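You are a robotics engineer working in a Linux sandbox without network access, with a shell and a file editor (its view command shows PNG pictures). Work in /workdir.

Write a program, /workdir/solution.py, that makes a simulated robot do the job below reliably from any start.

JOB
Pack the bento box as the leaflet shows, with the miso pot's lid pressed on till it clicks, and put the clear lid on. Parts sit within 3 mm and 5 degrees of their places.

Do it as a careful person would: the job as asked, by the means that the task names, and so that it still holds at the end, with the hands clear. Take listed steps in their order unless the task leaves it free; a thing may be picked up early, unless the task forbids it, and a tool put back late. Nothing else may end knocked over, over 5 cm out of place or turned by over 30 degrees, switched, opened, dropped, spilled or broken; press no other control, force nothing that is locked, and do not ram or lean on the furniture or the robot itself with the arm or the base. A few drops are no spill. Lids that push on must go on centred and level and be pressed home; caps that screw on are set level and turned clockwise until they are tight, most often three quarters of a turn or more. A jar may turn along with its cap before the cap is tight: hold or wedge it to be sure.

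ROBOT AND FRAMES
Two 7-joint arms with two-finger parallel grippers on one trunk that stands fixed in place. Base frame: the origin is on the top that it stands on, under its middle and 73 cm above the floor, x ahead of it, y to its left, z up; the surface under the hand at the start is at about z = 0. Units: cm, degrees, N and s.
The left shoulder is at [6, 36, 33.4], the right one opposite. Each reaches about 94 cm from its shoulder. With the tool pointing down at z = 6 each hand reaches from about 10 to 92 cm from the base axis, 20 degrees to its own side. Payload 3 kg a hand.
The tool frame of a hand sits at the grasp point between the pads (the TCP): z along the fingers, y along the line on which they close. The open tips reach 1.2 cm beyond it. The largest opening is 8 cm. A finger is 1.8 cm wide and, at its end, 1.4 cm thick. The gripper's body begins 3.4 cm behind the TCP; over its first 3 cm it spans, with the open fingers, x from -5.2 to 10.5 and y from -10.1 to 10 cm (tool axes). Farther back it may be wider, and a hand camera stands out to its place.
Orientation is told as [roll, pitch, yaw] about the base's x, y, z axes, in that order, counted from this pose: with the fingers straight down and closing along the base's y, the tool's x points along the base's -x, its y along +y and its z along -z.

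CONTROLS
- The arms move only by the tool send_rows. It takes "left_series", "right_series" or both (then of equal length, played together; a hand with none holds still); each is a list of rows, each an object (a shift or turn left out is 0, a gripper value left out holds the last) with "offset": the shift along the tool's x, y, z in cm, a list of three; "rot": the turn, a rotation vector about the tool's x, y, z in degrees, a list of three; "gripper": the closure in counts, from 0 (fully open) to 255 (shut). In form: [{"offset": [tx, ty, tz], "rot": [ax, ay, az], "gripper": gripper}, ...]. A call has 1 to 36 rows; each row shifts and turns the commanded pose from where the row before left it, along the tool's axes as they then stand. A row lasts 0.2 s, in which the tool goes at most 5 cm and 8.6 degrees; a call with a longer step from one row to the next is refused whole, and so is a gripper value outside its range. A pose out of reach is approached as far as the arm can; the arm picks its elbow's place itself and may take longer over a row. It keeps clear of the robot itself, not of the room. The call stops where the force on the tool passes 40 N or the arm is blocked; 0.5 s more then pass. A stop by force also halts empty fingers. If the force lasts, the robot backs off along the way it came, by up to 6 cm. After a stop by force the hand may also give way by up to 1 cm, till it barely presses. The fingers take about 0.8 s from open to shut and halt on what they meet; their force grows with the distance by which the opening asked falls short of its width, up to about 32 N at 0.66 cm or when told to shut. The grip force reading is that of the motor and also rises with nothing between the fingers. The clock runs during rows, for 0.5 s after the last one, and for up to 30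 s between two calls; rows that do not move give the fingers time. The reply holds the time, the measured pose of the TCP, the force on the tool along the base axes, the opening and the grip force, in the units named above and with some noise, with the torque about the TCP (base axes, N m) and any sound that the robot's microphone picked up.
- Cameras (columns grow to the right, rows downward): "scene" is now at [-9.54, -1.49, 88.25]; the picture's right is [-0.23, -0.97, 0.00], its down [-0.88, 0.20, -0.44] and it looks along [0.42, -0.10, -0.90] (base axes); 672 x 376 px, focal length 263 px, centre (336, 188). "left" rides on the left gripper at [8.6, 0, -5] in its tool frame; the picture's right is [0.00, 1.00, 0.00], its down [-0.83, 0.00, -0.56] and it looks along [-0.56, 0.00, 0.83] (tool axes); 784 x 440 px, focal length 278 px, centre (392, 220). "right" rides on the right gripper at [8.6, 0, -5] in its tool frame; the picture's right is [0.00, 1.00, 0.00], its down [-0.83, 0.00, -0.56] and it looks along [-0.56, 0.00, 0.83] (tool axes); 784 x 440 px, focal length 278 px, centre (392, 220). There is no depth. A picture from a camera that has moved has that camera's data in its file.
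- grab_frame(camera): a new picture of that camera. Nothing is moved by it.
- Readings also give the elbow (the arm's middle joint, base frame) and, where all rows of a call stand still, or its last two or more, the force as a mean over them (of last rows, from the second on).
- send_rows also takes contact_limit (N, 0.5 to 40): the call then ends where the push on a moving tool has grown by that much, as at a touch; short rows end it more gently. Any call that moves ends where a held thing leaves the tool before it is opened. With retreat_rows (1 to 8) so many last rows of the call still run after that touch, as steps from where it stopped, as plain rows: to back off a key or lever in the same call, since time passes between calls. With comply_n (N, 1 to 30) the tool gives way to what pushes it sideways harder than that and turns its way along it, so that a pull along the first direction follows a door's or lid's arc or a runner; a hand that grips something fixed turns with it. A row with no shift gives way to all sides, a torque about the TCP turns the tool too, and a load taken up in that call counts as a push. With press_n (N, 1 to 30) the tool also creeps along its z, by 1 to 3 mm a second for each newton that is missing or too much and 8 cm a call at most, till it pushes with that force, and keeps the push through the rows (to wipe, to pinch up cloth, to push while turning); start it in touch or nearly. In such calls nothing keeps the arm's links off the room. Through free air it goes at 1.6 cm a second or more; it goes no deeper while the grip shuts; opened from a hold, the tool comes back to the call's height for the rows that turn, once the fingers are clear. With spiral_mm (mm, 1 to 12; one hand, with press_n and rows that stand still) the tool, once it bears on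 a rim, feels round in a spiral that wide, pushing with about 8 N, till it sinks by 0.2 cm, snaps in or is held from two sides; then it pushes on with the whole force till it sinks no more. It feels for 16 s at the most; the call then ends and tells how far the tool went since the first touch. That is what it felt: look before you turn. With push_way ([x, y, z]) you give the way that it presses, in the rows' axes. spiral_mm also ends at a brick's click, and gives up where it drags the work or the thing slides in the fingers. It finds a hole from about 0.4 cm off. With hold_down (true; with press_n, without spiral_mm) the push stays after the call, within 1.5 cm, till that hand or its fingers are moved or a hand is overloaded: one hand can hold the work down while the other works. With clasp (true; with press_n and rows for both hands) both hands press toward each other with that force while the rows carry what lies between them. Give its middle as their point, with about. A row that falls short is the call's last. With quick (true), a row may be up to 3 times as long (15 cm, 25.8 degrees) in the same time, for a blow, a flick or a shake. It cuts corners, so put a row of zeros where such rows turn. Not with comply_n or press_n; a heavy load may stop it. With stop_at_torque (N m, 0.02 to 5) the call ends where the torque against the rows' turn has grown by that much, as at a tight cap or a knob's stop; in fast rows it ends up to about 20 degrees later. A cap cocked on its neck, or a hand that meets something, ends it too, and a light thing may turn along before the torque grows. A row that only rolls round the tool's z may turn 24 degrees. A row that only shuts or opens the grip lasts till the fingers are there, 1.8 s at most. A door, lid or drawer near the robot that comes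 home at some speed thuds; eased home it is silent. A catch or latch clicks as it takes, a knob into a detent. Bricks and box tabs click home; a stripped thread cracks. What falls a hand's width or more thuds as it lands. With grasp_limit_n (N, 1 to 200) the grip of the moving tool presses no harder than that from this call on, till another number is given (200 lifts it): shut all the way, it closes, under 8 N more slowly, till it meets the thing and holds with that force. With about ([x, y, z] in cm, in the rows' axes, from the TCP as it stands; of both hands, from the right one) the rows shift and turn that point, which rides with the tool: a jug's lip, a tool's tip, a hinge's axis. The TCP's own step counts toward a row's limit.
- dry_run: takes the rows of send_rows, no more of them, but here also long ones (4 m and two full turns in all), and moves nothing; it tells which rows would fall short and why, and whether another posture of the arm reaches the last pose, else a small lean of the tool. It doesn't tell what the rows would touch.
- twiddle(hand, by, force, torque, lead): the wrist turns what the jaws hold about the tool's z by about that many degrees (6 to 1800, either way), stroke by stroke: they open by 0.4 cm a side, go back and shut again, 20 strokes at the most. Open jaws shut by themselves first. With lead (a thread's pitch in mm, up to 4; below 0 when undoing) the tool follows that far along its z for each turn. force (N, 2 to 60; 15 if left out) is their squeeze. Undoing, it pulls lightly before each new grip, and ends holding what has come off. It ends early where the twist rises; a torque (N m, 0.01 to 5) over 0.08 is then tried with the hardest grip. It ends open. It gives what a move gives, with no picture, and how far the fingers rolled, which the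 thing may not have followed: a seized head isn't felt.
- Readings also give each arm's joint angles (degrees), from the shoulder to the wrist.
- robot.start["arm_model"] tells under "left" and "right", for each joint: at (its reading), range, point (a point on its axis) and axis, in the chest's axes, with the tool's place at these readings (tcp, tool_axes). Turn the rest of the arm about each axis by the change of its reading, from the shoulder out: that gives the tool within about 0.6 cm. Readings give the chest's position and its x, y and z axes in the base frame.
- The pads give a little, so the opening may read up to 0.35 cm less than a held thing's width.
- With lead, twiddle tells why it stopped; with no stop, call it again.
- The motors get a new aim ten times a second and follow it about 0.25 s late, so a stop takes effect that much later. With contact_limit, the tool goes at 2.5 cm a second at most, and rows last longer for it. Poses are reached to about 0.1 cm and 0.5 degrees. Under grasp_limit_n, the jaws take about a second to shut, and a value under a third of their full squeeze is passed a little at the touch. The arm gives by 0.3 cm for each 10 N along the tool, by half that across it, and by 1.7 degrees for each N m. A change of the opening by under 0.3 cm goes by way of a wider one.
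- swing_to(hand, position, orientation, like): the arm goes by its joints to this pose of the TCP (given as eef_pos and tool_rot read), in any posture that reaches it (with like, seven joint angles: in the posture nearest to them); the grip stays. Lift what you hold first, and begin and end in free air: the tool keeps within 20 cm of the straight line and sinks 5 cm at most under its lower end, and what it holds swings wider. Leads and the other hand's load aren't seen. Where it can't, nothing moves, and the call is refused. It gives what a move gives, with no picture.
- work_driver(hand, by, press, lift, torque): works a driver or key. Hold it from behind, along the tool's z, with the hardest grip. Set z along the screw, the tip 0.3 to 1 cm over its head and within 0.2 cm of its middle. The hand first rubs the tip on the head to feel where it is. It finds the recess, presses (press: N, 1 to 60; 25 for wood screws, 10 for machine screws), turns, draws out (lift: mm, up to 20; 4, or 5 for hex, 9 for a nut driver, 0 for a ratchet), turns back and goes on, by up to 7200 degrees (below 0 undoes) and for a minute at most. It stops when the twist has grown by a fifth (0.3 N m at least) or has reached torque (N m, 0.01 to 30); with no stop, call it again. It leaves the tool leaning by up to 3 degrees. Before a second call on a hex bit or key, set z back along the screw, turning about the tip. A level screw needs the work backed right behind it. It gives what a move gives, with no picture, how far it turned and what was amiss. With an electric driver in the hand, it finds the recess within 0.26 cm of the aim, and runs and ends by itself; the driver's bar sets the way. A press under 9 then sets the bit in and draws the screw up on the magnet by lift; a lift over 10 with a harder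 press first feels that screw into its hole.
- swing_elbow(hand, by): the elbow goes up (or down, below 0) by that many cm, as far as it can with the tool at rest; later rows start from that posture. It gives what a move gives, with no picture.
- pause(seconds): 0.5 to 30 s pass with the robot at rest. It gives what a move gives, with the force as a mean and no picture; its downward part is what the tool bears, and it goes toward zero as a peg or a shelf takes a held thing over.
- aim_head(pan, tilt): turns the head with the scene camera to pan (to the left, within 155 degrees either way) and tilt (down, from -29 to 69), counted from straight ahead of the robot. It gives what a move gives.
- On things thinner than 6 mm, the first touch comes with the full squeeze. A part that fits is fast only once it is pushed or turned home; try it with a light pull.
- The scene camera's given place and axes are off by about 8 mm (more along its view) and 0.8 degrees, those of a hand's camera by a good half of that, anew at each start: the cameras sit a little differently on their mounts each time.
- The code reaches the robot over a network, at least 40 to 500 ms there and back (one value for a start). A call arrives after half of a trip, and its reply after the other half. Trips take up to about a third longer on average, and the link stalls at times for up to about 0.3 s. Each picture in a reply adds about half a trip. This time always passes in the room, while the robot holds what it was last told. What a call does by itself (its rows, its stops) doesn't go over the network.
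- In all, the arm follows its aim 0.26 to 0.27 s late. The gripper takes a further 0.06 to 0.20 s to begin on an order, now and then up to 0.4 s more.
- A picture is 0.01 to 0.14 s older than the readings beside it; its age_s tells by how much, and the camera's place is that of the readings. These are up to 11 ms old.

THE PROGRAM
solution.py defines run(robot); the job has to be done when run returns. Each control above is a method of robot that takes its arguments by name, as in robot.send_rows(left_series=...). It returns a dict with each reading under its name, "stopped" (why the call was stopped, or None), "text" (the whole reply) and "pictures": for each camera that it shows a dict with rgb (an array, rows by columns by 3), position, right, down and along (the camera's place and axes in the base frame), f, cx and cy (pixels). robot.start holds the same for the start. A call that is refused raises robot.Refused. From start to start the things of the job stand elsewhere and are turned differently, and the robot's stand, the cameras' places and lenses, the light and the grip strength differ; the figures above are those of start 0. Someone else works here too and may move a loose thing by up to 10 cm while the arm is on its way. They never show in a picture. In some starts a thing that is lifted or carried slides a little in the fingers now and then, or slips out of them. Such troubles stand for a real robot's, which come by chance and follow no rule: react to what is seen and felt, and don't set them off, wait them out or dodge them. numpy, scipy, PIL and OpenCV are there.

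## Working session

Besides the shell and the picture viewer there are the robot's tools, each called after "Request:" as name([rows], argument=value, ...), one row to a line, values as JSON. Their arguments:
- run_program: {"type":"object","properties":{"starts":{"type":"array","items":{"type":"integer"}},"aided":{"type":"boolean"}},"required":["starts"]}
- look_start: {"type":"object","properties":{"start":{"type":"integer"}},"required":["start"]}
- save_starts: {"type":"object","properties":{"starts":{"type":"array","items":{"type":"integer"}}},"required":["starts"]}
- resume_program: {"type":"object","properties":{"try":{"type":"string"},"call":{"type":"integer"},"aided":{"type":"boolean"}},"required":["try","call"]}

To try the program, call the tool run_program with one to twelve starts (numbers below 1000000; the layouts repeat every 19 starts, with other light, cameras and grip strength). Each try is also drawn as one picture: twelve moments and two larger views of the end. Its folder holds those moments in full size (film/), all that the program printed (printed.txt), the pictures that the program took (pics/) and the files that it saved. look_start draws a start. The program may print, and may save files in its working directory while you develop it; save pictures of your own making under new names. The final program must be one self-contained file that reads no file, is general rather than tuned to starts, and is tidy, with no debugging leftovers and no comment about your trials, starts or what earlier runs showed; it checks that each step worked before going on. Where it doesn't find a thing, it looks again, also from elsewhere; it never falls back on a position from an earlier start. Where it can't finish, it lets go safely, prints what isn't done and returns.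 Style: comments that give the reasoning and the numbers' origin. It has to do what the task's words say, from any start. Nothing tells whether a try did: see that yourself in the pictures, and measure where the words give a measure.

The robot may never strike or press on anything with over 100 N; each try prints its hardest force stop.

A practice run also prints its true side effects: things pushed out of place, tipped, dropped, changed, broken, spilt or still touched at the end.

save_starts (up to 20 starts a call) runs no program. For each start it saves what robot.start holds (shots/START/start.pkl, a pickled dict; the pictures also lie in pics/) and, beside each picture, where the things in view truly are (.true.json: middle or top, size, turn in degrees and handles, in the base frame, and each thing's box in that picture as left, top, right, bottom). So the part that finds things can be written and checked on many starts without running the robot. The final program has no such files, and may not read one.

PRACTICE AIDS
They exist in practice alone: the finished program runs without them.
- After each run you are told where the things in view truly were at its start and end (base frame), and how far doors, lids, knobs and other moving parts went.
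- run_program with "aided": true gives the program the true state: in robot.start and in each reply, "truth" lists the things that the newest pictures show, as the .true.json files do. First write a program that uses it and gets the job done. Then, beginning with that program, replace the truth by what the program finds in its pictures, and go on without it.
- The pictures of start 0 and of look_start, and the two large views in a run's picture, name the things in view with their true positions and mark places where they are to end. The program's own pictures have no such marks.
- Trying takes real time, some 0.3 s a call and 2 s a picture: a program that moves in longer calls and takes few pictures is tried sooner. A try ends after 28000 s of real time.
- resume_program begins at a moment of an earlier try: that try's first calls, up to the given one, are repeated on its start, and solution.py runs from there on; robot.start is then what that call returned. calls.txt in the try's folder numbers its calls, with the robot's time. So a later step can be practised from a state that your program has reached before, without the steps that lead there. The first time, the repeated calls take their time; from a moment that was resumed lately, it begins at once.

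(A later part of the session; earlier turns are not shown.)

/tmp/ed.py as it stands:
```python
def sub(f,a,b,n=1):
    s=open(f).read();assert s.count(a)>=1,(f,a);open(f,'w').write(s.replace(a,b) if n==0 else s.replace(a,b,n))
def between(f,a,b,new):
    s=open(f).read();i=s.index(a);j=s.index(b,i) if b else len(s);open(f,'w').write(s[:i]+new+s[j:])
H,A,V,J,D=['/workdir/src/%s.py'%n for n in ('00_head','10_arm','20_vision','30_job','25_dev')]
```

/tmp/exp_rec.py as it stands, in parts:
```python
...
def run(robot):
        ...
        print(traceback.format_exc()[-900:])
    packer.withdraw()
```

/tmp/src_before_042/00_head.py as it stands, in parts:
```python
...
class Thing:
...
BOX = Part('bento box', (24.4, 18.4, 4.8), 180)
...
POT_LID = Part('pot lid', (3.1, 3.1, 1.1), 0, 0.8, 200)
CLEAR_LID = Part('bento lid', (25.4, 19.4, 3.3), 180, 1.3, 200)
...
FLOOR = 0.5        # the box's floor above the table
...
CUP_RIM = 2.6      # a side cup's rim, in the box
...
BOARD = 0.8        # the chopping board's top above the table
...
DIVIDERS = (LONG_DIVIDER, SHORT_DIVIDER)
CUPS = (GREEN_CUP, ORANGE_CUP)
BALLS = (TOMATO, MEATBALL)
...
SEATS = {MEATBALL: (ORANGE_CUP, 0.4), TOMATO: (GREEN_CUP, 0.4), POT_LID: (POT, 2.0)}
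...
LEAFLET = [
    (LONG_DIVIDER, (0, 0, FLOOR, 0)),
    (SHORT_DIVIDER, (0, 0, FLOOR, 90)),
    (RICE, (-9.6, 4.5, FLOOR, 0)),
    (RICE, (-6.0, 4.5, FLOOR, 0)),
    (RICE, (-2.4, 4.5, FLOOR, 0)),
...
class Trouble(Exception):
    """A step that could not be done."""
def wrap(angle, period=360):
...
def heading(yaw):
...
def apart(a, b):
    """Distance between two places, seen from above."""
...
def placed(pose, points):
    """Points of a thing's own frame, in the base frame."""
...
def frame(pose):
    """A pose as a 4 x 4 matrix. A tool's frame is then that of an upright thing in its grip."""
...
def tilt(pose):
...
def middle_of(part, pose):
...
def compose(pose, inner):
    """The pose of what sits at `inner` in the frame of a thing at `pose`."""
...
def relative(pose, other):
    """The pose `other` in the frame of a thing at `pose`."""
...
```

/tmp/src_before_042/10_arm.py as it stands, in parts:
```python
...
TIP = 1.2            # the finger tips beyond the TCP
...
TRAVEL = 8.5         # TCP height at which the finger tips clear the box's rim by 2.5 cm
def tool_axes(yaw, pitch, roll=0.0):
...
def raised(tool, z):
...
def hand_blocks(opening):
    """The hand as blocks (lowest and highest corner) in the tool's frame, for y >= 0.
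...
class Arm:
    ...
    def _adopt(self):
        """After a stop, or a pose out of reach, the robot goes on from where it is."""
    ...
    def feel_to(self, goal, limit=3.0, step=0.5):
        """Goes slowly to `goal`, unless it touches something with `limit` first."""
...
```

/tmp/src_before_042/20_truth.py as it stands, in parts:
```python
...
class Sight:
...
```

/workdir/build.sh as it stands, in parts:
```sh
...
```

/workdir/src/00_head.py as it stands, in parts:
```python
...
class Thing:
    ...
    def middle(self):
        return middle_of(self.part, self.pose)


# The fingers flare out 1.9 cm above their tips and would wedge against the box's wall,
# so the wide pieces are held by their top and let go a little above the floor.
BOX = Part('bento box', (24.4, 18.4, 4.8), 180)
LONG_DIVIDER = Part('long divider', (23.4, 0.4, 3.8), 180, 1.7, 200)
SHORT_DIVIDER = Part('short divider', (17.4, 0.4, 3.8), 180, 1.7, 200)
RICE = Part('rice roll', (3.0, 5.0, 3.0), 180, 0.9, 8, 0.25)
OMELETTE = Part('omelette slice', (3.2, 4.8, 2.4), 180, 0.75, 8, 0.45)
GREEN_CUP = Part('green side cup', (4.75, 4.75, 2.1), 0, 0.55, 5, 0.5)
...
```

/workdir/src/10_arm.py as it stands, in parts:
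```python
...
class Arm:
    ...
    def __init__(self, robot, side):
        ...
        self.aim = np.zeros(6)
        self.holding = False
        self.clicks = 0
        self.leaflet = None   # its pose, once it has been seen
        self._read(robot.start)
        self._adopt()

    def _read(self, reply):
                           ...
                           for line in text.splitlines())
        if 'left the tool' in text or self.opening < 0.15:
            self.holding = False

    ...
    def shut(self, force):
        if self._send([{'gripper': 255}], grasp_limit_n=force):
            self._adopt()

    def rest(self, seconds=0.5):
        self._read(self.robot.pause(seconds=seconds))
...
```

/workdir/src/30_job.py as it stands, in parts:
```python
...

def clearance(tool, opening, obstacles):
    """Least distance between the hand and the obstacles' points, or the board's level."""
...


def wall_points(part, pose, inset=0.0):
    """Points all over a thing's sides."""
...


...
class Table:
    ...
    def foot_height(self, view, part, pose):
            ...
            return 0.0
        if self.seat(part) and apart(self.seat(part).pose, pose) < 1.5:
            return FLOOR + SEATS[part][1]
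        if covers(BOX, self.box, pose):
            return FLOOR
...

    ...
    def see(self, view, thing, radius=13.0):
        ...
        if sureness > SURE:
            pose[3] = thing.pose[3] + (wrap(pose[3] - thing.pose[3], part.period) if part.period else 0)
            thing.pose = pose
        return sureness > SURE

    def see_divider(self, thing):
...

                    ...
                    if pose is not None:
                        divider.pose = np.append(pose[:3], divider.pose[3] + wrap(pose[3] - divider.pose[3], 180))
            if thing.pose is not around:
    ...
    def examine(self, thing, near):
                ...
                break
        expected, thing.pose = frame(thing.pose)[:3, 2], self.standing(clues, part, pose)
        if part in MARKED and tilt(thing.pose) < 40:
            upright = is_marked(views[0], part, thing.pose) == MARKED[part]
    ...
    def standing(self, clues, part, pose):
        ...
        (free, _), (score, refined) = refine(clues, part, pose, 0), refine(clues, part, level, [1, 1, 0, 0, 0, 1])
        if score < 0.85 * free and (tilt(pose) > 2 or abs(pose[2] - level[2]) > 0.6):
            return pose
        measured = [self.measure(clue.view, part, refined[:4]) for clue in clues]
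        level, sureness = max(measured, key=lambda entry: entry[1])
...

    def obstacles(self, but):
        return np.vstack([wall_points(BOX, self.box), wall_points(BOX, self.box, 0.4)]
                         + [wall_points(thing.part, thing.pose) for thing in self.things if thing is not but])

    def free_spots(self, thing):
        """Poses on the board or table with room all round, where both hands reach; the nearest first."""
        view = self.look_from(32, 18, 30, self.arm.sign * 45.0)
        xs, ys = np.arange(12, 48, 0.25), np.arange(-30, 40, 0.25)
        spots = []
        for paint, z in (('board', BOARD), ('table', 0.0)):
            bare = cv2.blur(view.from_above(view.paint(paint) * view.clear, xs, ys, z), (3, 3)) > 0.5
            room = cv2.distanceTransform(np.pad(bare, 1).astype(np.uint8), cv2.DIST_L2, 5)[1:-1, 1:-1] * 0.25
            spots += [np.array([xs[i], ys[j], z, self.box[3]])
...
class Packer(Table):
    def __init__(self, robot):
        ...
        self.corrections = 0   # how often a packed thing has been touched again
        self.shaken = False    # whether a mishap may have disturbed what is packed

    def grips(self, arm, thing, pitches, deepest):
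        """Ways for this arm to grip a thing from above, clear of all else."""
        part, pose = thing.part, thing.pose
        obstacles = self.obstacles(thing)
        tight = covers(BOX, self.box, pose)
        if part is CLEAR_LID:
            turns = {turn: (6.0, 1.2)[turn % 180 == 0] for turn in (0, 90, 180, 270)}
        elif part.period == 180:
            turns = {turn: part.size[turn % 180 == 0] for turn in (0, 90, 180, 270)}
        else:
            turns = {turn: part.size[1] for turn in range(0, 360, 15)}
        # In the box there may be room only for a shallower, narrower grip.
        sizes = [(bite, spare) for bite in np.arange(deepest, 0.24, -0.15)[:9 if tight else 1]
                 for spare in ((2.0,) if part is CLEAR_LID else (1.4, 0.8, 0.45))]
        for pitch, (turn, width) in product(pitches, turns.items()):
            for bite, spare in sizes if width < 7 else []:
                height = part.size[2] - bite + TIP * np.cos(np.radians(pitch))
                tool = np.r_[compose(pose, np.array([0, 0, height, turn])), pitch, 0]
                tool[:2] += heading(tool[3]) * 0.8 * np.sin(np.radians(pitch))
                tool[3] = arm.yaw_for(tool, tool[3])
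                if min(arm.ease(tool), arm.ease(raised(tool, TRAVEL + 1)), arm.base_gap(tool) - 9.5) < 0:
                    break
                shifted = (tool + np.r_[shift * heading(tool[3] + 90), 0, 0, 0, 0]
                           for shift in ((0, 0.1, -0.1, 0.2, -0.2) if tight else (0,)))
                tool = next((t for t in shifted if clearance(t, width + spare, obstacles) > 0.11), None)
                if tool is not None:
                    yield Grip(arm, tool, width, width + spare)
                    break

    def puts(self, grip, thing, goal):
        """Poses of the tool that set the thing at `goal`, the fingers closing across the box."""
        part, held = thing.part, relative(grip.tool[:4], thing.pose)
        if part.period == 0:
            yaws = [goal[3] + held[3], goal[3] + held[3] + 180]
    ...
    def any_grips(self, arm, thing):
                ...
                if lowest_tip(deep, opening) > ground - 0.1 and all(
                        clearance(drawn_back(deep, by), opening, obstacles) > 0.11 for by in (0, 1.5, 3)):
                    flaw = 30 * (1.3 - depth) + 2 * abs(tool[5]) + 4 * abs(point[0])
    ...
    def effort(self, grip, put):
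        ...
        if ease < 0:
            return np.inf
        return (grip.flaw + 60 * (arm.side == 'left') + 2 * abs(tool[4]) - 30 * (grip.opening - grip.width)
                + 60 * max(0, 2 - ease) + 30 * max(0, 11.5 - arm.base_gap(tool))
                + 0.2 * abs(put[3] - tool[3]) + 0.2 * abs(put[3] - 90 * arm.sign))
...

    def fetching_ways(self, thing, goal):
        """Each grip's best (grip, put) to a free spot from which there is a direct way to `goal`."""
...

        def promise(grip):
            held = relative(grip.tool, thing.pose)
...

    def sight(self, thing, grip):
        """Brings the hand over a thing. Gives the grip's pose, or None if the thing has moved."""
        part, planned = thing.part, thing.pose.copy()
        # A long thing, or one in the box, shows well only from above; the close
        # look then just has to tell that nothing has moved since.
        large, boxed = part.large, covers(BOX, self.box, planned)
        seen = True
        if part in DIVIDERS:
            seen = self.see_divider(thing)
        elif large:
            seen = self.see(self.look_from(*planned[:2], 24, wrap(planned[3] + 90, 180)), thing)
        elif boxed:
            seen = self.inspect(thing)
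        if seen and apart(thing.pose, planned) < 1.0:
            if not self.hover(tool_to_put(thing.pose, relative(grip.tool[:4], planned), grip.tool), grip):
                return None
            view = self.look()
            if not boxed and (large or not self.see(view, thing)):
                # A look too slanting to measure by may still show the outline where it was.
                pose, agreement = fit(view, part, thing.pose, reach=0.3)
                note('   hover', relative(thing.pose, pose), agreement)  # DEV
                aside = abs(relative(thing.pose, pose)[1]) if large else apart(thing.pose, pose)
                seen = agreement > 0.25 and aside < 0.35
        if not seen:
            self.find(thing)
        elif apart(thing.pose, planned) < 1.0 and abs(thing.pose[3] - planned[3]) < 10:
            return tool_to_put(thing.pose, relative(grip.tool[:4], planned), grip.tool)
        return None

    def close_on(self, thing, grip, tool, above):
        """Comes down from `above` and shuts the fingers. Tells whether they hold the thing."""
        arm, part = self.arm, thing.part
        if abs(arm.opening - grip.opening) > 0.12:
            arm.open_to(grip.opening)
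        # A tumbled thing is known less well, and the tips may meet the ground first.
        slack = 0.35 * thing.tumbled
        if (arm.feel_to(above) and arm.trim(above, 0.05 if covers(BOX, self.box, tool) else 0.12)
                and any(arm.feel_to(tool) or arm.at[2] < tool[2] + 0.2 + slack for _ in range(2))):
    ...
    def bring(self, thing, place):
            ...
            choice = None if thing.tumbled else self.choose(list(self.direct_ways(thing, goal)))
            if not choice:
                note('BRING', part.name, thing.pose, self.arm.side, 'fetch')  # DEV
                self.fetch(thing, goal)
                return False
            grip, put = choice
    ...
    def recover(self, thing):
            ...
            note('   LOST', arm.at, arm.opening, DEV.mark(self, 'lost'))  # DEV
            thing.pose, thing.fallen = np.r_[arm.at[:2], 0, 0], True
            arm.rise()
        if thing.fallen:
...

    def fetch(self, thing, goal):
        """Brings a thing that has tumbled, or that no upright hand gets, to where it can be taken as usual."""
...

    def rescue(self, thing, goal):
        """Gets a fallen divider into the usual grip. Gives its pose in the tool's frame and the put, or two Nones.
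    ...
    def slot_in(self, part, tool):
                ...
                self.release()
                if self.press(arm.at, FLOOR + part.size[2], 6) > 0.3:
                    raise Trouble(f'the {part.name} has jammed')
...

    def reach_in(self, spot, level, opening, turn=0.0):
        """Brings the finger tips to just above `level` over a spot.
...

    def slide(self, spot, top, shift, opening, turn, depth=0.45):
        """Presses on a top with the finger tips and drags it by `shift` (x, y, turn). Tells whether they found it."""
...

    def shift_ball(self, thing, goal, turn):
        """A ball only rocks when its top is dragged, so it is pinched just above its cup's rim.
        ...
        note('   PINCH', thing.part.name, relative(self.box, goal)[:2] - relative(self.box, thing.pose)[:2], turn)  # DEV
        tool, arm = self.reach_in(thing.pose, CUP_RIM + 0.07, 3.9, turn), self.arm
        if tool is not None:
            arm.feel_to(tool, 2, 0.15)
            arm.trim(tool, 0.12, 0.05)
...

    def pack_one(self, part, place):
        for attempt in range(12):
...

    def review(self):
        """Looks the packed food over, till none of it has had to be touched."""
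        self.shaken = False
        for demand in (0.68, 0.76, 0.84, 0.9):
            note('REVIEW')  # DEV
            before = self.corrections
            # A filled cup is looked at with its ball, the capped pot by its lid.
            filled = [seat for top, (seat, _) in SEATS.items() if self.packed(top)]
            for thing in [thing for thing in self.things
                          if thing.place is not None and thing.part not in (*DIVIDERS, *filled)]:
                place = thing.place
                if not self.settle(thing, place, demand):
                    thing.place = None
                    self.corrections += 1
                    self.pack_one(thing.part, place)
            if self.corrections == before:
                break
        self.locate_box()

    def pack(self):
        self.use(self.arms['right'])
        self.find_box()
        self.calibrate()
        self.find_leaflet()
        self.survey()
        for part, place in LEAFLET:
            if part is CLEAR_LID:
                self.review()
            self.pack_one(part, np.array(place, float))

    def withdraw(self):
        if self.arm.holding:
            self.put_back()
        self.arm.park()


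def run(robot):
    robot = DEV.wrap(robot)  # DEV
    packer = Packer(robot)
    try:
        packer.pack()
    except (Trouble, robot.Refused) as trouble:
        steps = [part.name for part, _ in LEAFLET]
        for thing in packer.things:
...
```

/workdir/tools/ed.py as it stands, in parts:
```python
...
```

```bash
cd /workdir && cat > /tmp/e1.py <<'E'
exec(open('/workdir/tools/ed.py').read())
# Thing.seen_at
sub(H,'''        return middle_of(self.part, self.pose)

''','''        return middle_of(self.part, self.pose)

    def seen_at(self, pose):
        """Takes a new pose; of the turns that look alike upright, the one nearest to the old."""
        if len(pose) == 4:
            period = self.part.period
            pose[3] = self.pose[3] + (wrap(pose[3] - self.pose[3], period) if period else 0)
        self.pose = pose

''')
# holding
sub(A,'''        self.holding = False
        self.clicks = 0
''','''        self.holding = False
        self.gripped = 0.0    # the opening at which the fingers last came to rest on something
        self.clicks = 0
''')
sub(A,"if 'left the tool' in text or self.opening < 0.15:","if 'left the tool' in text or self.opening < max(0.45 * self.gripped, 0.15):")
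sub(A,'''grasp_limit_n=force):
            self._adopt()
''','''grasp_limit_n=force):
            self._adopt()
        self.gripped = self.opening
''')
# clearance with sweep
between(J,'def clearance(','def wall_points','''def clearance(tool, opening, obstacles, width=np.inf):
    """Least distance between the hand and the obstacles' points, or the board's level.

    With the width of a thing to grip, the way of the closing fingers counts too.
    """
    axes, blocks = tool_axes(*tool[3:]), hand_blocks(opening)
    blocks[3:, 0, 1] = min(opening, width + 0.4) / 2
    lowest = tool[2] + np.minimum(blocks[:3, 0] * axes[2], blocks[:3, 1] * axes[2]).sum(1).min()
    points = (obstacles[np.hypot(*(obstacles[:, :2] - tool[:2]).T) < 15] - tool[:3]) @ axes
    points[:, 1] = np.abs(points[:, 1])
    beyond = np.maximum(blocks[:, None, 0] - points, points - blocks[:, None, 1])
    gaps = np.linalg.norm(np.maximum(beyond, 0), axis=2) + np.minimum(beyond.max(2), 0)
    return min(gaps.min(initial=9.0), lowest - BOARD)


''')
sub(J,"clearance(t, width + spare, obstacles) > 0.11","clearance(t, width + spare, obstacles, width) > 0.11")
sub(J,"clearance(drawn_back(deep, by), opening, obstacles) > 0.11 for by in (0, 1.5, 3)","clearance(drawn_back(deep, by), opening, obstacles, width) > 0.11 for by in (0, 1.5, 3)")
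# foot height
sub(J,'''        if self.seat(part) and apart(self.seat(part).pose, pose) < 1.5:
            return FLOOR + SEATS[part][1]
''','''        seats = CUPS if part in BALLS else SEATS.get(part, ())[:1]
        for thing in self.things:
            if thing.part in seats and not thing.tumbled and apart(thing.pose, pose) < 1.5:
                return thing.pose[2] + SEATS[part][1]
''')
sub(J,'''            pose[3] = thing.pose[3] + (wrap(pose[3] - thing.pose[3], part.period) if part.period else 0)
            thing.pose = pose
''','''            thing.seen_at(pose)
''')
sub(J,"divider.pose = np.append(pose[:3], divider.pose[3] + wrap(pose[3] - divider.pose[3], 180))","divider.seen_at(pose)")
sub(J,"        expected, thing.pose = frame(thing.pose)[:3, 2], self.standing(clues, part, pose)\n","        expected = frame(thing.pose)[:3, 2]\n        thing.seen_at(self.standing(clues, part, pose))\n")
sub(J,'''                thing.pose = pose
                note('   found\'''','''                thing.seen_at(pose)
                note('   found\'''')
sub(J,'''        if score < 0.85 * free and (tilt(pose) > 2 or abs(pose[2] - level[2]) > 0.6):
            return pose
''','''        # How far one edge would be lifted, and how far the middle; the pictures leave this much in doubt.
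        slant, rise = np.radians(tilt(pose)) * max(part.size), middle_of(part, pose)[2] - middle_of(part, level)[2]
        if score < 0.85 * free and (slant > 0.9 or abs(rise) > 0.6):
            return pose
''')
between(J,'    def obstacles(self','    def free_spots','''    def obstacles(self, but):
        """Points all over the box, the other things, and the rack (12 x 8 x 2.2) between the dividers' homes."""
        others = [thing for thing in self.things if thing is not but]
        first, second = (thing.pose if thing.home is None else thing.home
                         for thing in self.things if thing.part in DIVIDERS)
        rack = np.r_[(first[:2] + second[:2]) / 2, 0, first[3]]
        return np.vstack([wall_points(BOX, self.box), wall_points(BOX, self.box, 0.4),
                          placed(rack, np.mgrid[-6:6:16j, -4:4:11j, 1.2:2.2:2j].reshape(3, -1).T),
                          *(wall_points(thing.part, thing.pose) for thing in others),
                          *(surface(thing.part, thing.pose) for thing in others if not thing.part.large)])

''')
# grips: dividers off their middle
sub(J,'''        for pitch, (turn, width) in product(pitches, turns.items()):
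            for bite''','''        # Near the leaflet, the hand may have room only towards one end of a divider.
        offsets = (0, -3, 3, -6, 6) if part in DIVIDERS else (0,)
        for pitch, offset, (turn, width) in product(pitches, offsets, turns.items()):
            for bite''')
sub(J,"compose(pose, np.array([0, 0, height, turn])), pitch, 0]","compose(pose, np.array([offset, 0, height, turn])), pitch, 0]")
sub(J,"yield Grip(arm, tool, width, width + spare)\n","yield Grip(arm, tool, width, width + spare, 30 * abs(offset))\n")
sub(J,'''        self.shaken = False    # whether a mishap may have disturbed what is packed
''','''        self.shaken = False    # whether what is packed has to be looked over
        self.misses = []       # the tool's poses in grips that have failed
        self.dragged = False   # whether room was last made by dragging
''')
sub(J,'''            return np.inf
        return (grip.flaw + 60''','''            return np.inf
        misses = sum(apart(miss, tool) < 1.2 and abs(wrap(miss[3] - tool[3], 180)) < 20 for miss in self.misses)
        return (grip.flaw + 150 * misses + 60''')
between(J,'    def fetching_ways','        def promise','''    def fetching_ways(self, thing):
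        """Each grip's best (grip, put) to a free spot from which there is a roomy way into the box."""
        part, ways = thing.part, []
        goal = compose(self.box, np.array(dict(LEAFLET)[part]))
        if part is CLEAR_LID:
            spots = [] if thing.home is None else [thing.home]
        else:
            spots = list(islice((spot for spot in self.free_spots(thing)[::4] if any(
                grip.opening > grip.width + 1.3 and self.effort(grip, put) < np.inf
                for grip, put in self.direct_ways(Thing(part, spot), goal))), 8))

''')
between(J,'    def sight(self','    def close_on','''    def sight(self, thing, grip):
        """Brings the hand over a thing. Gives the grip's pose, or None if the thing has moved."""
        part, planned = thing.part, thing.pose.copy()

        def tool():
            return tool_to_put(thing.pose, relative(grip.tool[:4], planned), grip.tool)

        def unmoved(within):
            return (thing in self.things and not thing.tumbled
                    and apart(thing.pose, planned) < within and abs(thing.pose[3] - planned[3]) < 10)
        # A long thing, or one in the box, shows well only from above; the close
        # look then just has to tell that nothing has moved since.
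        large, boxed = part.large, covers(BOX, self.box, planned)
        seen = True
        if part in DIVIDERS:
            seen = self.see_divider(thing)
        elif large:
            seen = self.see(self.look_from(*planned[:2], 24, wrap(planned[3] + 90, 180)), thing)
        elif boxed:
            seen = self.inspect(thing)
        if seen and unmoved(1.0):
            if not self.hover(tool(), grip):
                return None
            view = self.look()
            if not boxed and (large or not self.see(view, thing)):
                # A look too slanting to measure by may still show the outline where it was.
                pose, agreement = fit(view, part, thing.pose, reach=0.3)
                note('   hover', relative(thing.pose, pose), agreement)  # DEV
                aside = abs(relative(thing.pose, pose)[1]) if large else apart(thing.pose, pose)
                seen = agreement > 0.25 and aside < 0.35
        if not seen:
            # It may be just where it was, and only hidden from close by.
            self.find(thing)
            seen = not large and unmoved(0.4) and self.hover(tool(), grip)
        return tool() if seen and unmoved(1.0) else None

''')
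sub(J,'''            arm.open_to(grip.opening)
            arm.rise()
            self.find(thing)''','''            self.misses.append(tool)
            arm.open_to(grip.opening)
            arm.rise()
            self.find(thing)''')
sub(J,"                self.fetch(thing, goal)\n","                self.set_aside(thing)\n")
sub(J,'''            thing.pose, thing.fallen = np.r_[arm.at[:2], 0, 0], True
''','''            self.misses += [self.origin.tool] * thing.tumbled
            thing.pose, thing.fallen = np.r_[arm.at[:2], 0, 0], True
''')
between(J,'    def fetch(self','    def rescue','''    def set_aside(self, thing):
        """One attempt to bring a thing that has strayed, or that no upright hand gets, to a free spot."""
        if not self.fetch(thing):
            self.make_room(thing)

    def fetch(self, thing):
        """Takes a thing to where it can be gripped as usual. Tells whether there was a way to try."""
        choice = self.choose(self.fetching_ways(thing))
        if not choice:
            return False
        (grip, put), arm, height = choice, self.arm, 13 if thing.part.large else TRAVEL + 1
        end = compose(put, relative(grip.tool, thing.pose))
        note('RIGHTING', thing.part.name, arm.side, grip.tool, '%.2f' % grip.opening, 'put', put, 'end tilt %.0f' % tilt(end))  # DEV
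        self.shaken |= covers(BOX, self.box, thing.middle)
        if self.take(thing, grip) is not None:
            thing.place = None
            if not (self.lift(max(height, arm.aim[2] + 3)) and arm.travel(raised(put, height), step=1.5)
                    and self.set_down(put, 0)):
                self.recover(thing)
            elif thing.tumbled:
                thing.pose = end
                self.find(thing)
            else:
                thing.pose = end[:4]
        return True

    def neighbours(self, thing):
        """The single small things that may be in the fingers' way to this one, the nearest first."""
        stacked = [part for top, (seat, _) in SEATS.items() if self.packed(top) for part in (top, seat)]
        compartment = relative(self.box, thing.pose)[:2]
        gaps = {other: cdist(surface(other.part, other.pose), surface(thing.part, thing.pose)).min()
                for other in self.things if not (other is thing or other.part.large or other.part in stacked)
                and min(relative(self.box, other.pose)[:2] * compartment) > 0}
        return sorted((other for other in gaps if gaps[other] < 2.5), key=gaps.get)

    def drags(self, thing):
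        """Each (grip, put) in which the shut tips press on a thing's top and slide it to where it has more room."""
        body, middle, obstacles = surface(thing.part, thing.pose), thing.middle, self.obstacles(thing)
        top = body[np.hypot(*(body - middle)[:, :2].T) < 2.6, 2].max()
        beside = obstacles[obstacles[:, 2] > body[:, 2].min() + 0.3, :2]

        def crowding(shift):
            nearness = np.exp(-cdist(body[:, :2] + shift, beside).min(1, initial=9)).mean()
            return np.log(nearness + 0.01) + 0.05 * apart(middle[:2] + shift, MEETING)
        for shift in 2.2 * heading(np.arange(0, 360, 20)).T:
            gain = crowding(0) - crowding(shift)
            for arm, turn, lead in product(self.arms.values(), range(0, 360, 45), (0, 0.25)) if gain > 0.05 else ():
                tool = np.r_[middle[:2] + lead * shift, top + TIP, arm.yaw_for(middle, self.box[3] + turn), 0, 0]
                put = tool + np.r_[shift, 0, 0, 0, 0]
                if min(clearance(pose, 0, obstacles) for pose in (tool, put)) > 0.11:
                    yield Grip(arm, tool, 0, 0, 200 * (lead - gain)), put

    def make_room(self, thing):
        """No hand gets at this thing: by turns it is slid aside, and a neighbour is taken away."""
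        drag, before = self.choose(list(self.drags(thing))), thing.middle
        self.shaken |= covers(BOX, self.box, before)
        if (self.dragged or not drag) and any(self.fetch(other) for other in self.neighbours(thing)):
            drag = None
        self.dragged = drag is not None
        if drag:
            (arm, tool, *_), put = drag
            self.use(arm)
            note('   DRAG', thing.part.name, before, tool, put[:2] - tool[:2])  # DEV
            if not (arm.travel(raised(tool, max(TRAVEL, tool[2] + 2)), opening=0)
                    and self.stroke(tool, put[:4] - tool[:4], 1.0)):
                self.misses.append(tool)
        self.find(thing)

''')
sub(J,'''        if not choice:
            self.drag_free(thing)
            return None, None''','''        if not choice:
            self.make_room(thing)
            return None, None''')
between(J,'    def slide(self','    def shift_ball','''    def stroke(self, tool, shift, doubt):
        """Presses on a top that the tips meet within `doubt` of this pose, and drags it by `shift`.

        Tells whether they found it.
        """
        arm, near = self.arm, raised(tool, tool[2] + doubt)
        touched = (arm.feel_to(near) and arm.trim(near, 0.08)
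                   and not arm.feel_to(raised(tool, tool[2] - doubt), 2, 0.15))
        if touched:
            arm.drag(np.r_[shift, 0, 0], 3)
        note('' if touched else '   NO NUDGE', arm.at - tool)  # DEV
        arm.rise()
        return touched

    def nudge(self, thing, place):
        """Sets right a thing that is a little off by sliding it.

        There is hardly room to grip it again, and the pads hold better than the lacquer does.
        """
        part, goal = thing.part, compose(self.box, place)
        turn = wrap(goal[3] - thing.pose[3], part.period) if part.period else 0.0
        note('   NUDGE', part.name, relative(self.box, goal)[:2] - relative(self.box, thing.pose)[:2], '%.1f' % turn)  # DEV
        # A cup is pressed on both sides of its rim.
        tool = self.reach_over(thing.pose, place[2] + part.size[2], 3.9 if part in CUPS else 0, -turn / 2)
        if tool is not None and self.stroke(tool, np.r_[goal[:2] - thing.pose[:2], 0, turn], 0.45):
            thing.pose = np.r_[goal[:3], thing.pose[3] + turn]

''')
between(J,'    def reach_in(self','    def stroke','''    def reach_over(self, spot, level, opening, turn):
        """Brings the fingers over a spot in the box; they close across it, turned by `turn`.

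        Gives the pose that has their tips at `level`, or None if they did not get there.
        """
        def pose(arm):
            yaw = arm.yaw_for(spot, self.box[3] + 90 + 90 * arm.sign) + turn
            return np.r_[spot[:2], level + TIP, yaw, 0, 0]
        self.use(min(self.arms.values(),
                     key=lambda arm: (arm.ease(raised(pose(arm), TRAVEL)) < 0, arm is not self.arm)))
        self.corrections += 1
        tool = pose(self.arm)
        return tool if self.arm.travel(raised(tool, TRAVEL), opening=opening) else None

''')
sub(J,'''        tool, arm = self.reach_in(thing.pose, CUP_RIM + 0.07, 3.9, turn), self.arm
        if tool is not None:
''','''        tool, arm = self.reach_over(thing.pose, CUP_RIM + 0.07, 3.9, turn), self.arm
        if tool is not None and arm.feel_to(near := raised(tool, tool[2] + 0.45)) and arm.trim(near, 0.08):
''')
sub(J,"if self.press(arm.at, FLOOR + part.size[2], 6) > 0.3:","middle = arm.at[:3] + along * ((corner - arm.at[:3]) @ along - part.size[0] / 2)\n                if self.press(middle, FLOOR + part.size[2], 6) > 0.3:")
between(J,'    def pack_one(self','    def withdraw','''    def review(self):
        """Looks the packed food over, till none of it has had to be touched or one has to be packed again."""
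        # A filled cup is looked at with its ball, the capped pot by its lid.
        filled = [seat for top, (seat, _) in SEATS.items() if self.packed(top)]
        food = [thing for thing in self.things if thing.place is not None and thing.part not in (*DIVIDERS, *filled)]
        for demand in (0.68, 0.76, 0.84, 0.9):
            note('REVIEW')  # DEV
            before = self.corrections
            for thing in food:
                if not self.settle(thing, thing.place, demand):
                    thing.place = None
                    return
            if self.corrections == before:
                break
        self.locate_box()
        self.shaken = False

    def pending(self):
        """The leaflet's steps that are not done, as (part, place)."""
        done = [(thing.part, tuple(thing.place)) for thing in self.things if thing.place is not None]
        return [(part, np.array(place, float)) for part, place in LEAFLET if (part, place) not in done]

    def advance(self):
        """Has a go at the first step not done; after a mishap, clears the box of strays and looks it over."""
        self.arm.lift_elbow()
        part, place = self.pending()[0]
        loose = [thing for thing in self.things if thing.place is None]
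        thing = min((thing for thing in loose if thing.part is part),
                    key=lambda thing: apart(thing.pose, compose(self.box, place)))
        nearly = self.within_nudge(thing, place)
        if self.shaken:
            strays = [each for each in loose if (each.tumbled or covers(BOX, self.box, each.pose))
                      and not (each is thing and nearly or each.part in DIVIDERS or each.part is POT_LID and self.capped)]
            if strays:
                self.set_aside(max(strays, key=lambda stray: stray.middle[2]))
            else:
                self.review()
            return
        aim = place
        if part in BALLS or part is POT_LID and not self.capped:
            # It goes to where its seat really is.
            aim = np.r_[relative(self.box, self.seat(part).pose)[:2], place[2:]]
        if (nearly or self.bring(thing, aim)) and self.settle(thing, place):
            thing.place = place
            # All is looked over before the clear lid goes on.
            self.shaken = len(self.pending()) == 1
        else:
            self.shaken |= covers(BOX, self.box, thing.middle)

    def pack(self):
        self.use(self.arms['right'])
        self.find_box()
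        self.calibrate()
        self.find_leaflet()
        self.survey()
        for left in reversed(range(len(LEAFLET))):
            for _ in range(30):
                self.advance()
                if len(self.pending()) == left:
                    break
            else:
                raise Trouble(f'the {self.pending()[0][0].name} could not be packed')

''')
between(J,"        steps = [part.name for part, _ in LEAFLET]","    packer.withdraw()",'''        print(f'Stopped: {trouble}. Not done: {", ".join(part.name for part, _ in packer.pending())}.')
''')
E
python3 /tmp/e1.py && ./build.sh /tmp/exp_rec.py && python3 --version
```

```text
Python 3.13.15
```

```bash
cd /workdir && cat > /tmp/e2.py <<'E'
exec(open('/workdir/tools/ed.py').read())
sub(J,'''    def neighbours(self, thing):
        """The single small things that may be in the fingers' way to this one, the nearest first."""
        stacked = [part for top, (seat, _) in SEATS.items() if self.packed(top) for part in (top, seat)]
''','''    def stacks(self):
        """What has been set in or on its seat, and those seats."""
        return {top: seat for top, (seat, _) in SEATS.items() if self.packed(top) or top is POT_LID and self.capped}

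    def neighbours(self, thing):
        """The single small things that may be in the fingers' way to this one, the nearest first."""
        stacked = [part for stack in self.stacks().items() for part in stack]
''')
sub(J,'''        filled = [seat for top, (seat, _) in SEATS.items() if self.packed(top)]
        food = [thing for thing in self.things if thing.place is not None and thing.part not in (*DIVIDERS, *filled)]
''','''        food = [thing for thing in self.things
                if thing.place is not None and thing.part not in (*DIVIDERS, *self.stacks().values())]
''')
sub(J,"< 2.6, 2].max()\n","< 2.6, 2].max(initial=middle[2] + min(thing.part.size) / 2)\n")
sub(J,'''        food = [thing for thing in self.things
                if thing.place is not None and thing.part not in (*DIVIDERS, *self.stacks().values())]
''','''        food = [thing for thing in self.things
                if thing.place is not None and thing.part not in (*DIVIDERS, *self.stacks().values())]
''')
E
python3 /tmp/e2.py && ./build.sh /tmp/exp_rec.py && cat > /tmp/t2.py <<'E'
import runpy,numpy as np,pickle,os,re,glob,time,sys
os.chdir('/tmp')
M=runpy.run_path('/workdir/solution.py');globals().update(M)
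class R: start=pickle.load(open(glob.glob('/workdir/shots/*/start.pkl')[0],'rb'))
PARTS={p.name:p for p,_ in LEAFLET}
def load(run,k):
    run='/workdir/runs/'+run
    L=pickle.load(open(run+'/log.pkl','rb'));l=L[k] if isinstance(k,int) else k(L)
    P=Packer(R);P.box=l['box'];P.things=[Thing(PARTS[n],p) for n,p in l['things']];P.arm=P.arms['right']
    first=[x for x in L if len(x['things'])==16][0]
    for t in P.things:
        if t.part in DIVIDERS: t.home=[p for n,p in first['things'] if n==t.part.name][0]
        if not t.tumbled and covers(BOX,P.box,t.pose):
            for part,place in LEAFLET:
                if part is t.part and apart(compose(P.box,np.array(place,float)),t.pose)<.6: t.place=np.array(place,float)
    m=[x for x in open(run+'/notes.txt') if x.startswith('leaflet')][-1]
    for a in P.arms.values(): a.leaflet=np.array(re.search(r'\[(.*?)\]',m)[1].split(),float)
    return P
if __name__=='__main__':
    P=load('041_start32',lambda L:[x for x in L if len(x['things'])==16][0])
    t=[t for t in P.things if t.part is LONG_DIVIDER][0]
    t0=time.time();w=sorted(P.direct_ways(t,compose(P.box,np.array([0,0,.5,0]))),key=lambda w:P.effort(*w))
    print([(x[0].arm.side,x[0].tool,round(P.effort(*x))) for x in w[:3] if P.effort(*x)<1e9],time.time()-t0)
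    for run,part in (('041_start34',TOMATO),('041_start35',MEATBALL),('041_start36',ORANGE_CUP)):
        P=load(run,-1);t=[t for t in P.things if t.part is part][0]
        print(run,relative(P.box,t.pose),[(o.part.name,relative(P.box,o.pose)[:2]) for o in P.neighbours(t)],[p.name for p,_ in P.pending()][:2])
        t0=time.time();w=sorted(P.drags(t),key=lambda w:P.effort(*w))
        print(len(w),[(x[0].arm.side,x[0].tool,(x[1]-x[0].tool)[:2],round(P.effort(*x))) for x in w[:2] if P.effort(*x)<1e9],time.time()-t0)
        t0=time.time();print('grips',[len(list(P.any_grips(a,t) if t.tumbled else P.grips(a,t,(0,-10,-18,-25,-31,15,30,40),part.bite))) for a in P.arms.values()],time.time()-t0)
        for o in P.neighbours(t): print('  ',o.part.name,[(g.tool[2:],g.opening) for g in P.grips(P.arm,o,(0,),o.part.bite)][:2])
E
python3 /tmp/t2.py
```

```text
(no output)
```

```bash
cd /workdir && sed -i "s/globals().update(M)/globals().update({k:v for k,v in M.items() if k[:2]!='__'})/" /tmp/t2.py && python3 /tmp/t2.py
```

```text
[('right', array([ 48.9 , -39.45,   4.3 ,  89.77,   0.  ,   0.  ]), 141), ('right', array([ 48.9 , -39.45,   4.3 , -90.23,   0.  ,   0.  ]), 181)] 0.014592170715332031
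041_start34 [-9.05  1.68  0.5   3.82] [('rice roll', array([-10.14,   5.64])), ('rice roll', array([-5.69,  4.91]))] ['rice roll', 'omelette slice']
0 [] 0.05556511878967285
grips [0, 0] 124.52377796173096
   rice roll []
   rice roll []
041_start35 [8.86 4.4  0.9  0.36] [] []
256 [('right', array([ 35.39, -11.58,   5.  ,  95.45,   0.  ,   0.  ]), array([1.1 , 1.91]), -29), ('right', array([ 35.39, -11.58,   5.  ,  95.45,   0.  ,   0.  ]), array([-1.69,  1.41]), -25)] 1.8068368434906006
grips [62, 60] 120.3192527294159
041_start36 [  8.74   4.48   0.5  180.64] [] ['omelette slice', 'omelette slice']
0 [] 2.9535036087036133
grips [4, 5] 27.621793270111084
```

```bash
cd /workdir && cat > /tmp/e3.py <<'E'
exec(open('/workdir/tools/ed.py').read())
between(J,'def clearance(','def wall_points','''def clearance(tool, opening, obstacles, width=np.inf):
    """Least distance (0.5 at most) between the hand and the obstacles' points, or the board's level.

    With the width of a thing to grip, the way of the closing fingers counts too.
    """
    axes, blocks = tool_axes(*tool[3:]), hand_blocks(opening)
    blocks[3:, 0, 1] = min(opening, width + 0.4) / 2
    lowest = tool[2] + np.minimum(blocks[:3, 0] * axes[2], blocks[:3, 1] * axes[2]).sum(1).min()
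    x, y, z = axes.T @ obstacles.T - np.c_[tool[:3] @ axes]
    by_fingers = (np.abs(x) < 1.4) & (np.abs(y) < opening / 2 + 3.1) & (z < TIP + 0.5)
    points = np.c_[x, np.abs(y), z][by_fingers | (z < -2.9) & (np.abs(x) < 11.5) & (np.abs(y) < 10.6)]
    beyond = np.maximum(blocks[:, None, 0] - points, points - blocks[:, None, 1])
    gaps = np.linalg.norm(np.maximum(beyond, 0), axis=2) + np.minimum(beyond.max(2), 0)
    return min(gaps.min(initial=0.5), lowest - BOARD)


''')
between(J,'    def grips(self','    def puts(self','''    def grips(self, arm, thing, pitches, deepest):
        """Ways for this arm to grip a thing from above, clear of all else."""
        part, pose = thing.part, thing.pose
        obstacles = self.obstacles(thing)
        if part is CLEAR_LID:
            turns = {turn: (6.0, 1.2)[turn % 180 == 0] for turn in (0, 90, 180, 270)}
        elif part.period == 180:
            turns = {turn: part.size[turn % 180 == 0] for turn in (0, 90, 180, 270)}
        else:
            turns = {turn: part.size[1] for turn in range(0, 360, 15)}
        # In the box there may be room only for a shallower or narrower grip, or one a little aside.
        tight = covers(BOX, self.box, pose)
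        bites = np.arange(deepest, 0.24, -0.15)[:9 if tight else 1]
        spares = (2.0,) if part is CLEAR_LID else (1.4, 0.8, 0.45)
        shifts = (0, 0.1, -0.1, 0.2, -0.2) if tight else (0,)

        def fitting(bite, pitch, offset, turn):
            width, height = turns[turn], part.size[2] - bite + TIP * np.cos(np.radians(pitch))
            tool = np.r_[compose(pose, np.array([offset, 0, height, turn])), pitch, 0]
            tool[:2] += heading(tool[3]) * 0.8 * np.sin(np.radians(pitch))
            tool[3] = arm.yaw_for(tool, tool[3])
            if width < 7 and min(arm.ease(tool), arm.ease(raised(tool, TRAVEL + 1)), arm.base_gap(tool) - 9.5) >= 0:
                for spare, shift in product(spares, shifts):
                    shifted = tool + np.r_[shift * heading(tool[3] + 90), 0, 0, 0, 0]
                    if clearance(shifted, width + spare, obstacles, width) > 0.11:
                        return Grip(arm, shifted, width, width + spare, 30 * abs(offset))
            return None
        # Near the leaflet, the hand may have room only towards one end of a divider.
        for way in product(pitches, (0, -3, 3, -6, 6) if part in DIVIDERS else (0,), turns):
            if fitting(bites[-1], *way):
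                yield next(filter(None, (fitting(bite, *way) for bite in bites)))

''')
between(J,'    def make_room(self','    def rescue','''    def drag(self, thing):
        """Slides a thing to where it has more room. Tells whether there was a way to try."""
        choice = self.choose(list(self.drags(thing)))
        if not choice:
            return False
        (arm, tool, *_), put = choice
        note('   DRAG', thing.part.name, thing.middle, tool, put[:2] - tool[:2])  # DEV
        if not (arm.travel(raised(tool, max(TRAVEL, tool[2] + 2)), opening=0)
                and self.stroke(tool, put[:4] - tool[:4], 1.0)):
            self.misses.append(tool)
        if thing.place is not None:
            self.find(thing)
        return True

    def make_room(self, thing):
        """No hand gets at this thing: by turns it is slid aside, and a neighbour is taken or slid away."""
        self.shaken |= covers(BOX, self.box, thing.middle)
        means = list(product((self.fetch, self.drag), self.neighbours(thing)))
        self.patient = not self.patient
        means.insert(0 if self.patient else len(means), (self.drag, thing))
        for how, what in means:
            if how(what):
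                break
        self.find(thing)

''')
sub(J,"        self.dragged = False   # whether room was last made by dragging\n","        self.patient = False   # whether a hemmed-in thing's neighbours were last left alone\n")
E
python3 /tmp/e3.py && ./build.sh /tmp/exp_rec.py && python3 /tmp/t2.py
```

```text
[('right', array([ 48.9 , -39.45,   4.3 ,  89.77,   0.  ,   0.  ]), 141), ('right', array([ 48.9 , -39.45,   4.3 , -90.23,   0.  ,   0.  ]), 181)] 0.014682531356811523
041_start34 [-9.05  1.68  0.5   3.82] [('rice roll', array([-10.14,   5.64])), ('rice roll', array([-5.69,  4.91]))] ['rice roll', 'omelette slice']
0 [] 0.05306410789489746
grips [0, 0] 1.7639470100402832
   rice roll []
   rice roll []
041_start35 [8.86 4.4  0.9  0.36] [] []
256 [('right', array([ 35.39, -11.58,   5.  ,  95.45,   0.  ,   0.  ]), array([1.1 , 1.91]), -29), ('right', array([ 35.39, -11.58,   5.  ,  95.45,   0.  ,   0.  ]), array([-1.69,  1.41]), -25)] 0.17694973945617676
grips [61, 59] 5.64908504486084
041_start36 [  8.74   4.48   0.5  180.64] [] ['omelette slice', 'omelette slice']
0 [] 0.2769486904144287
grips [4, 5] 2.0195817947387695
```

```bash
cd /workdir && cat > /tmp/e4.py <<'E'
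exec(open('/workdir/tools/ed.py').read())
sub(J,'''        if thing.place is not None:
            self.find(thing)
        return True
''','''        self.find(thing)
        return True
''')
between(J,"        self.patient = not self.patient","    def rescue",'''        self.hemmed += 1
        means.insert(0 if self.hemmed % 2 else len(means), (self.drag, thing))
        if next((what for how, what in means if how(what)), None) is not thing:
            self.find(thing)

''')
sub(J,"        self.patient = False   # whether a hemmed-in thing's neighbours were last left alone\n","        self.hemmed = 0        # how often no hand could get at a thing\n")
E
python3 /tmp/e4.py && ./build.sh /tmp/exp_rec.py
```

```text
(no output)
```

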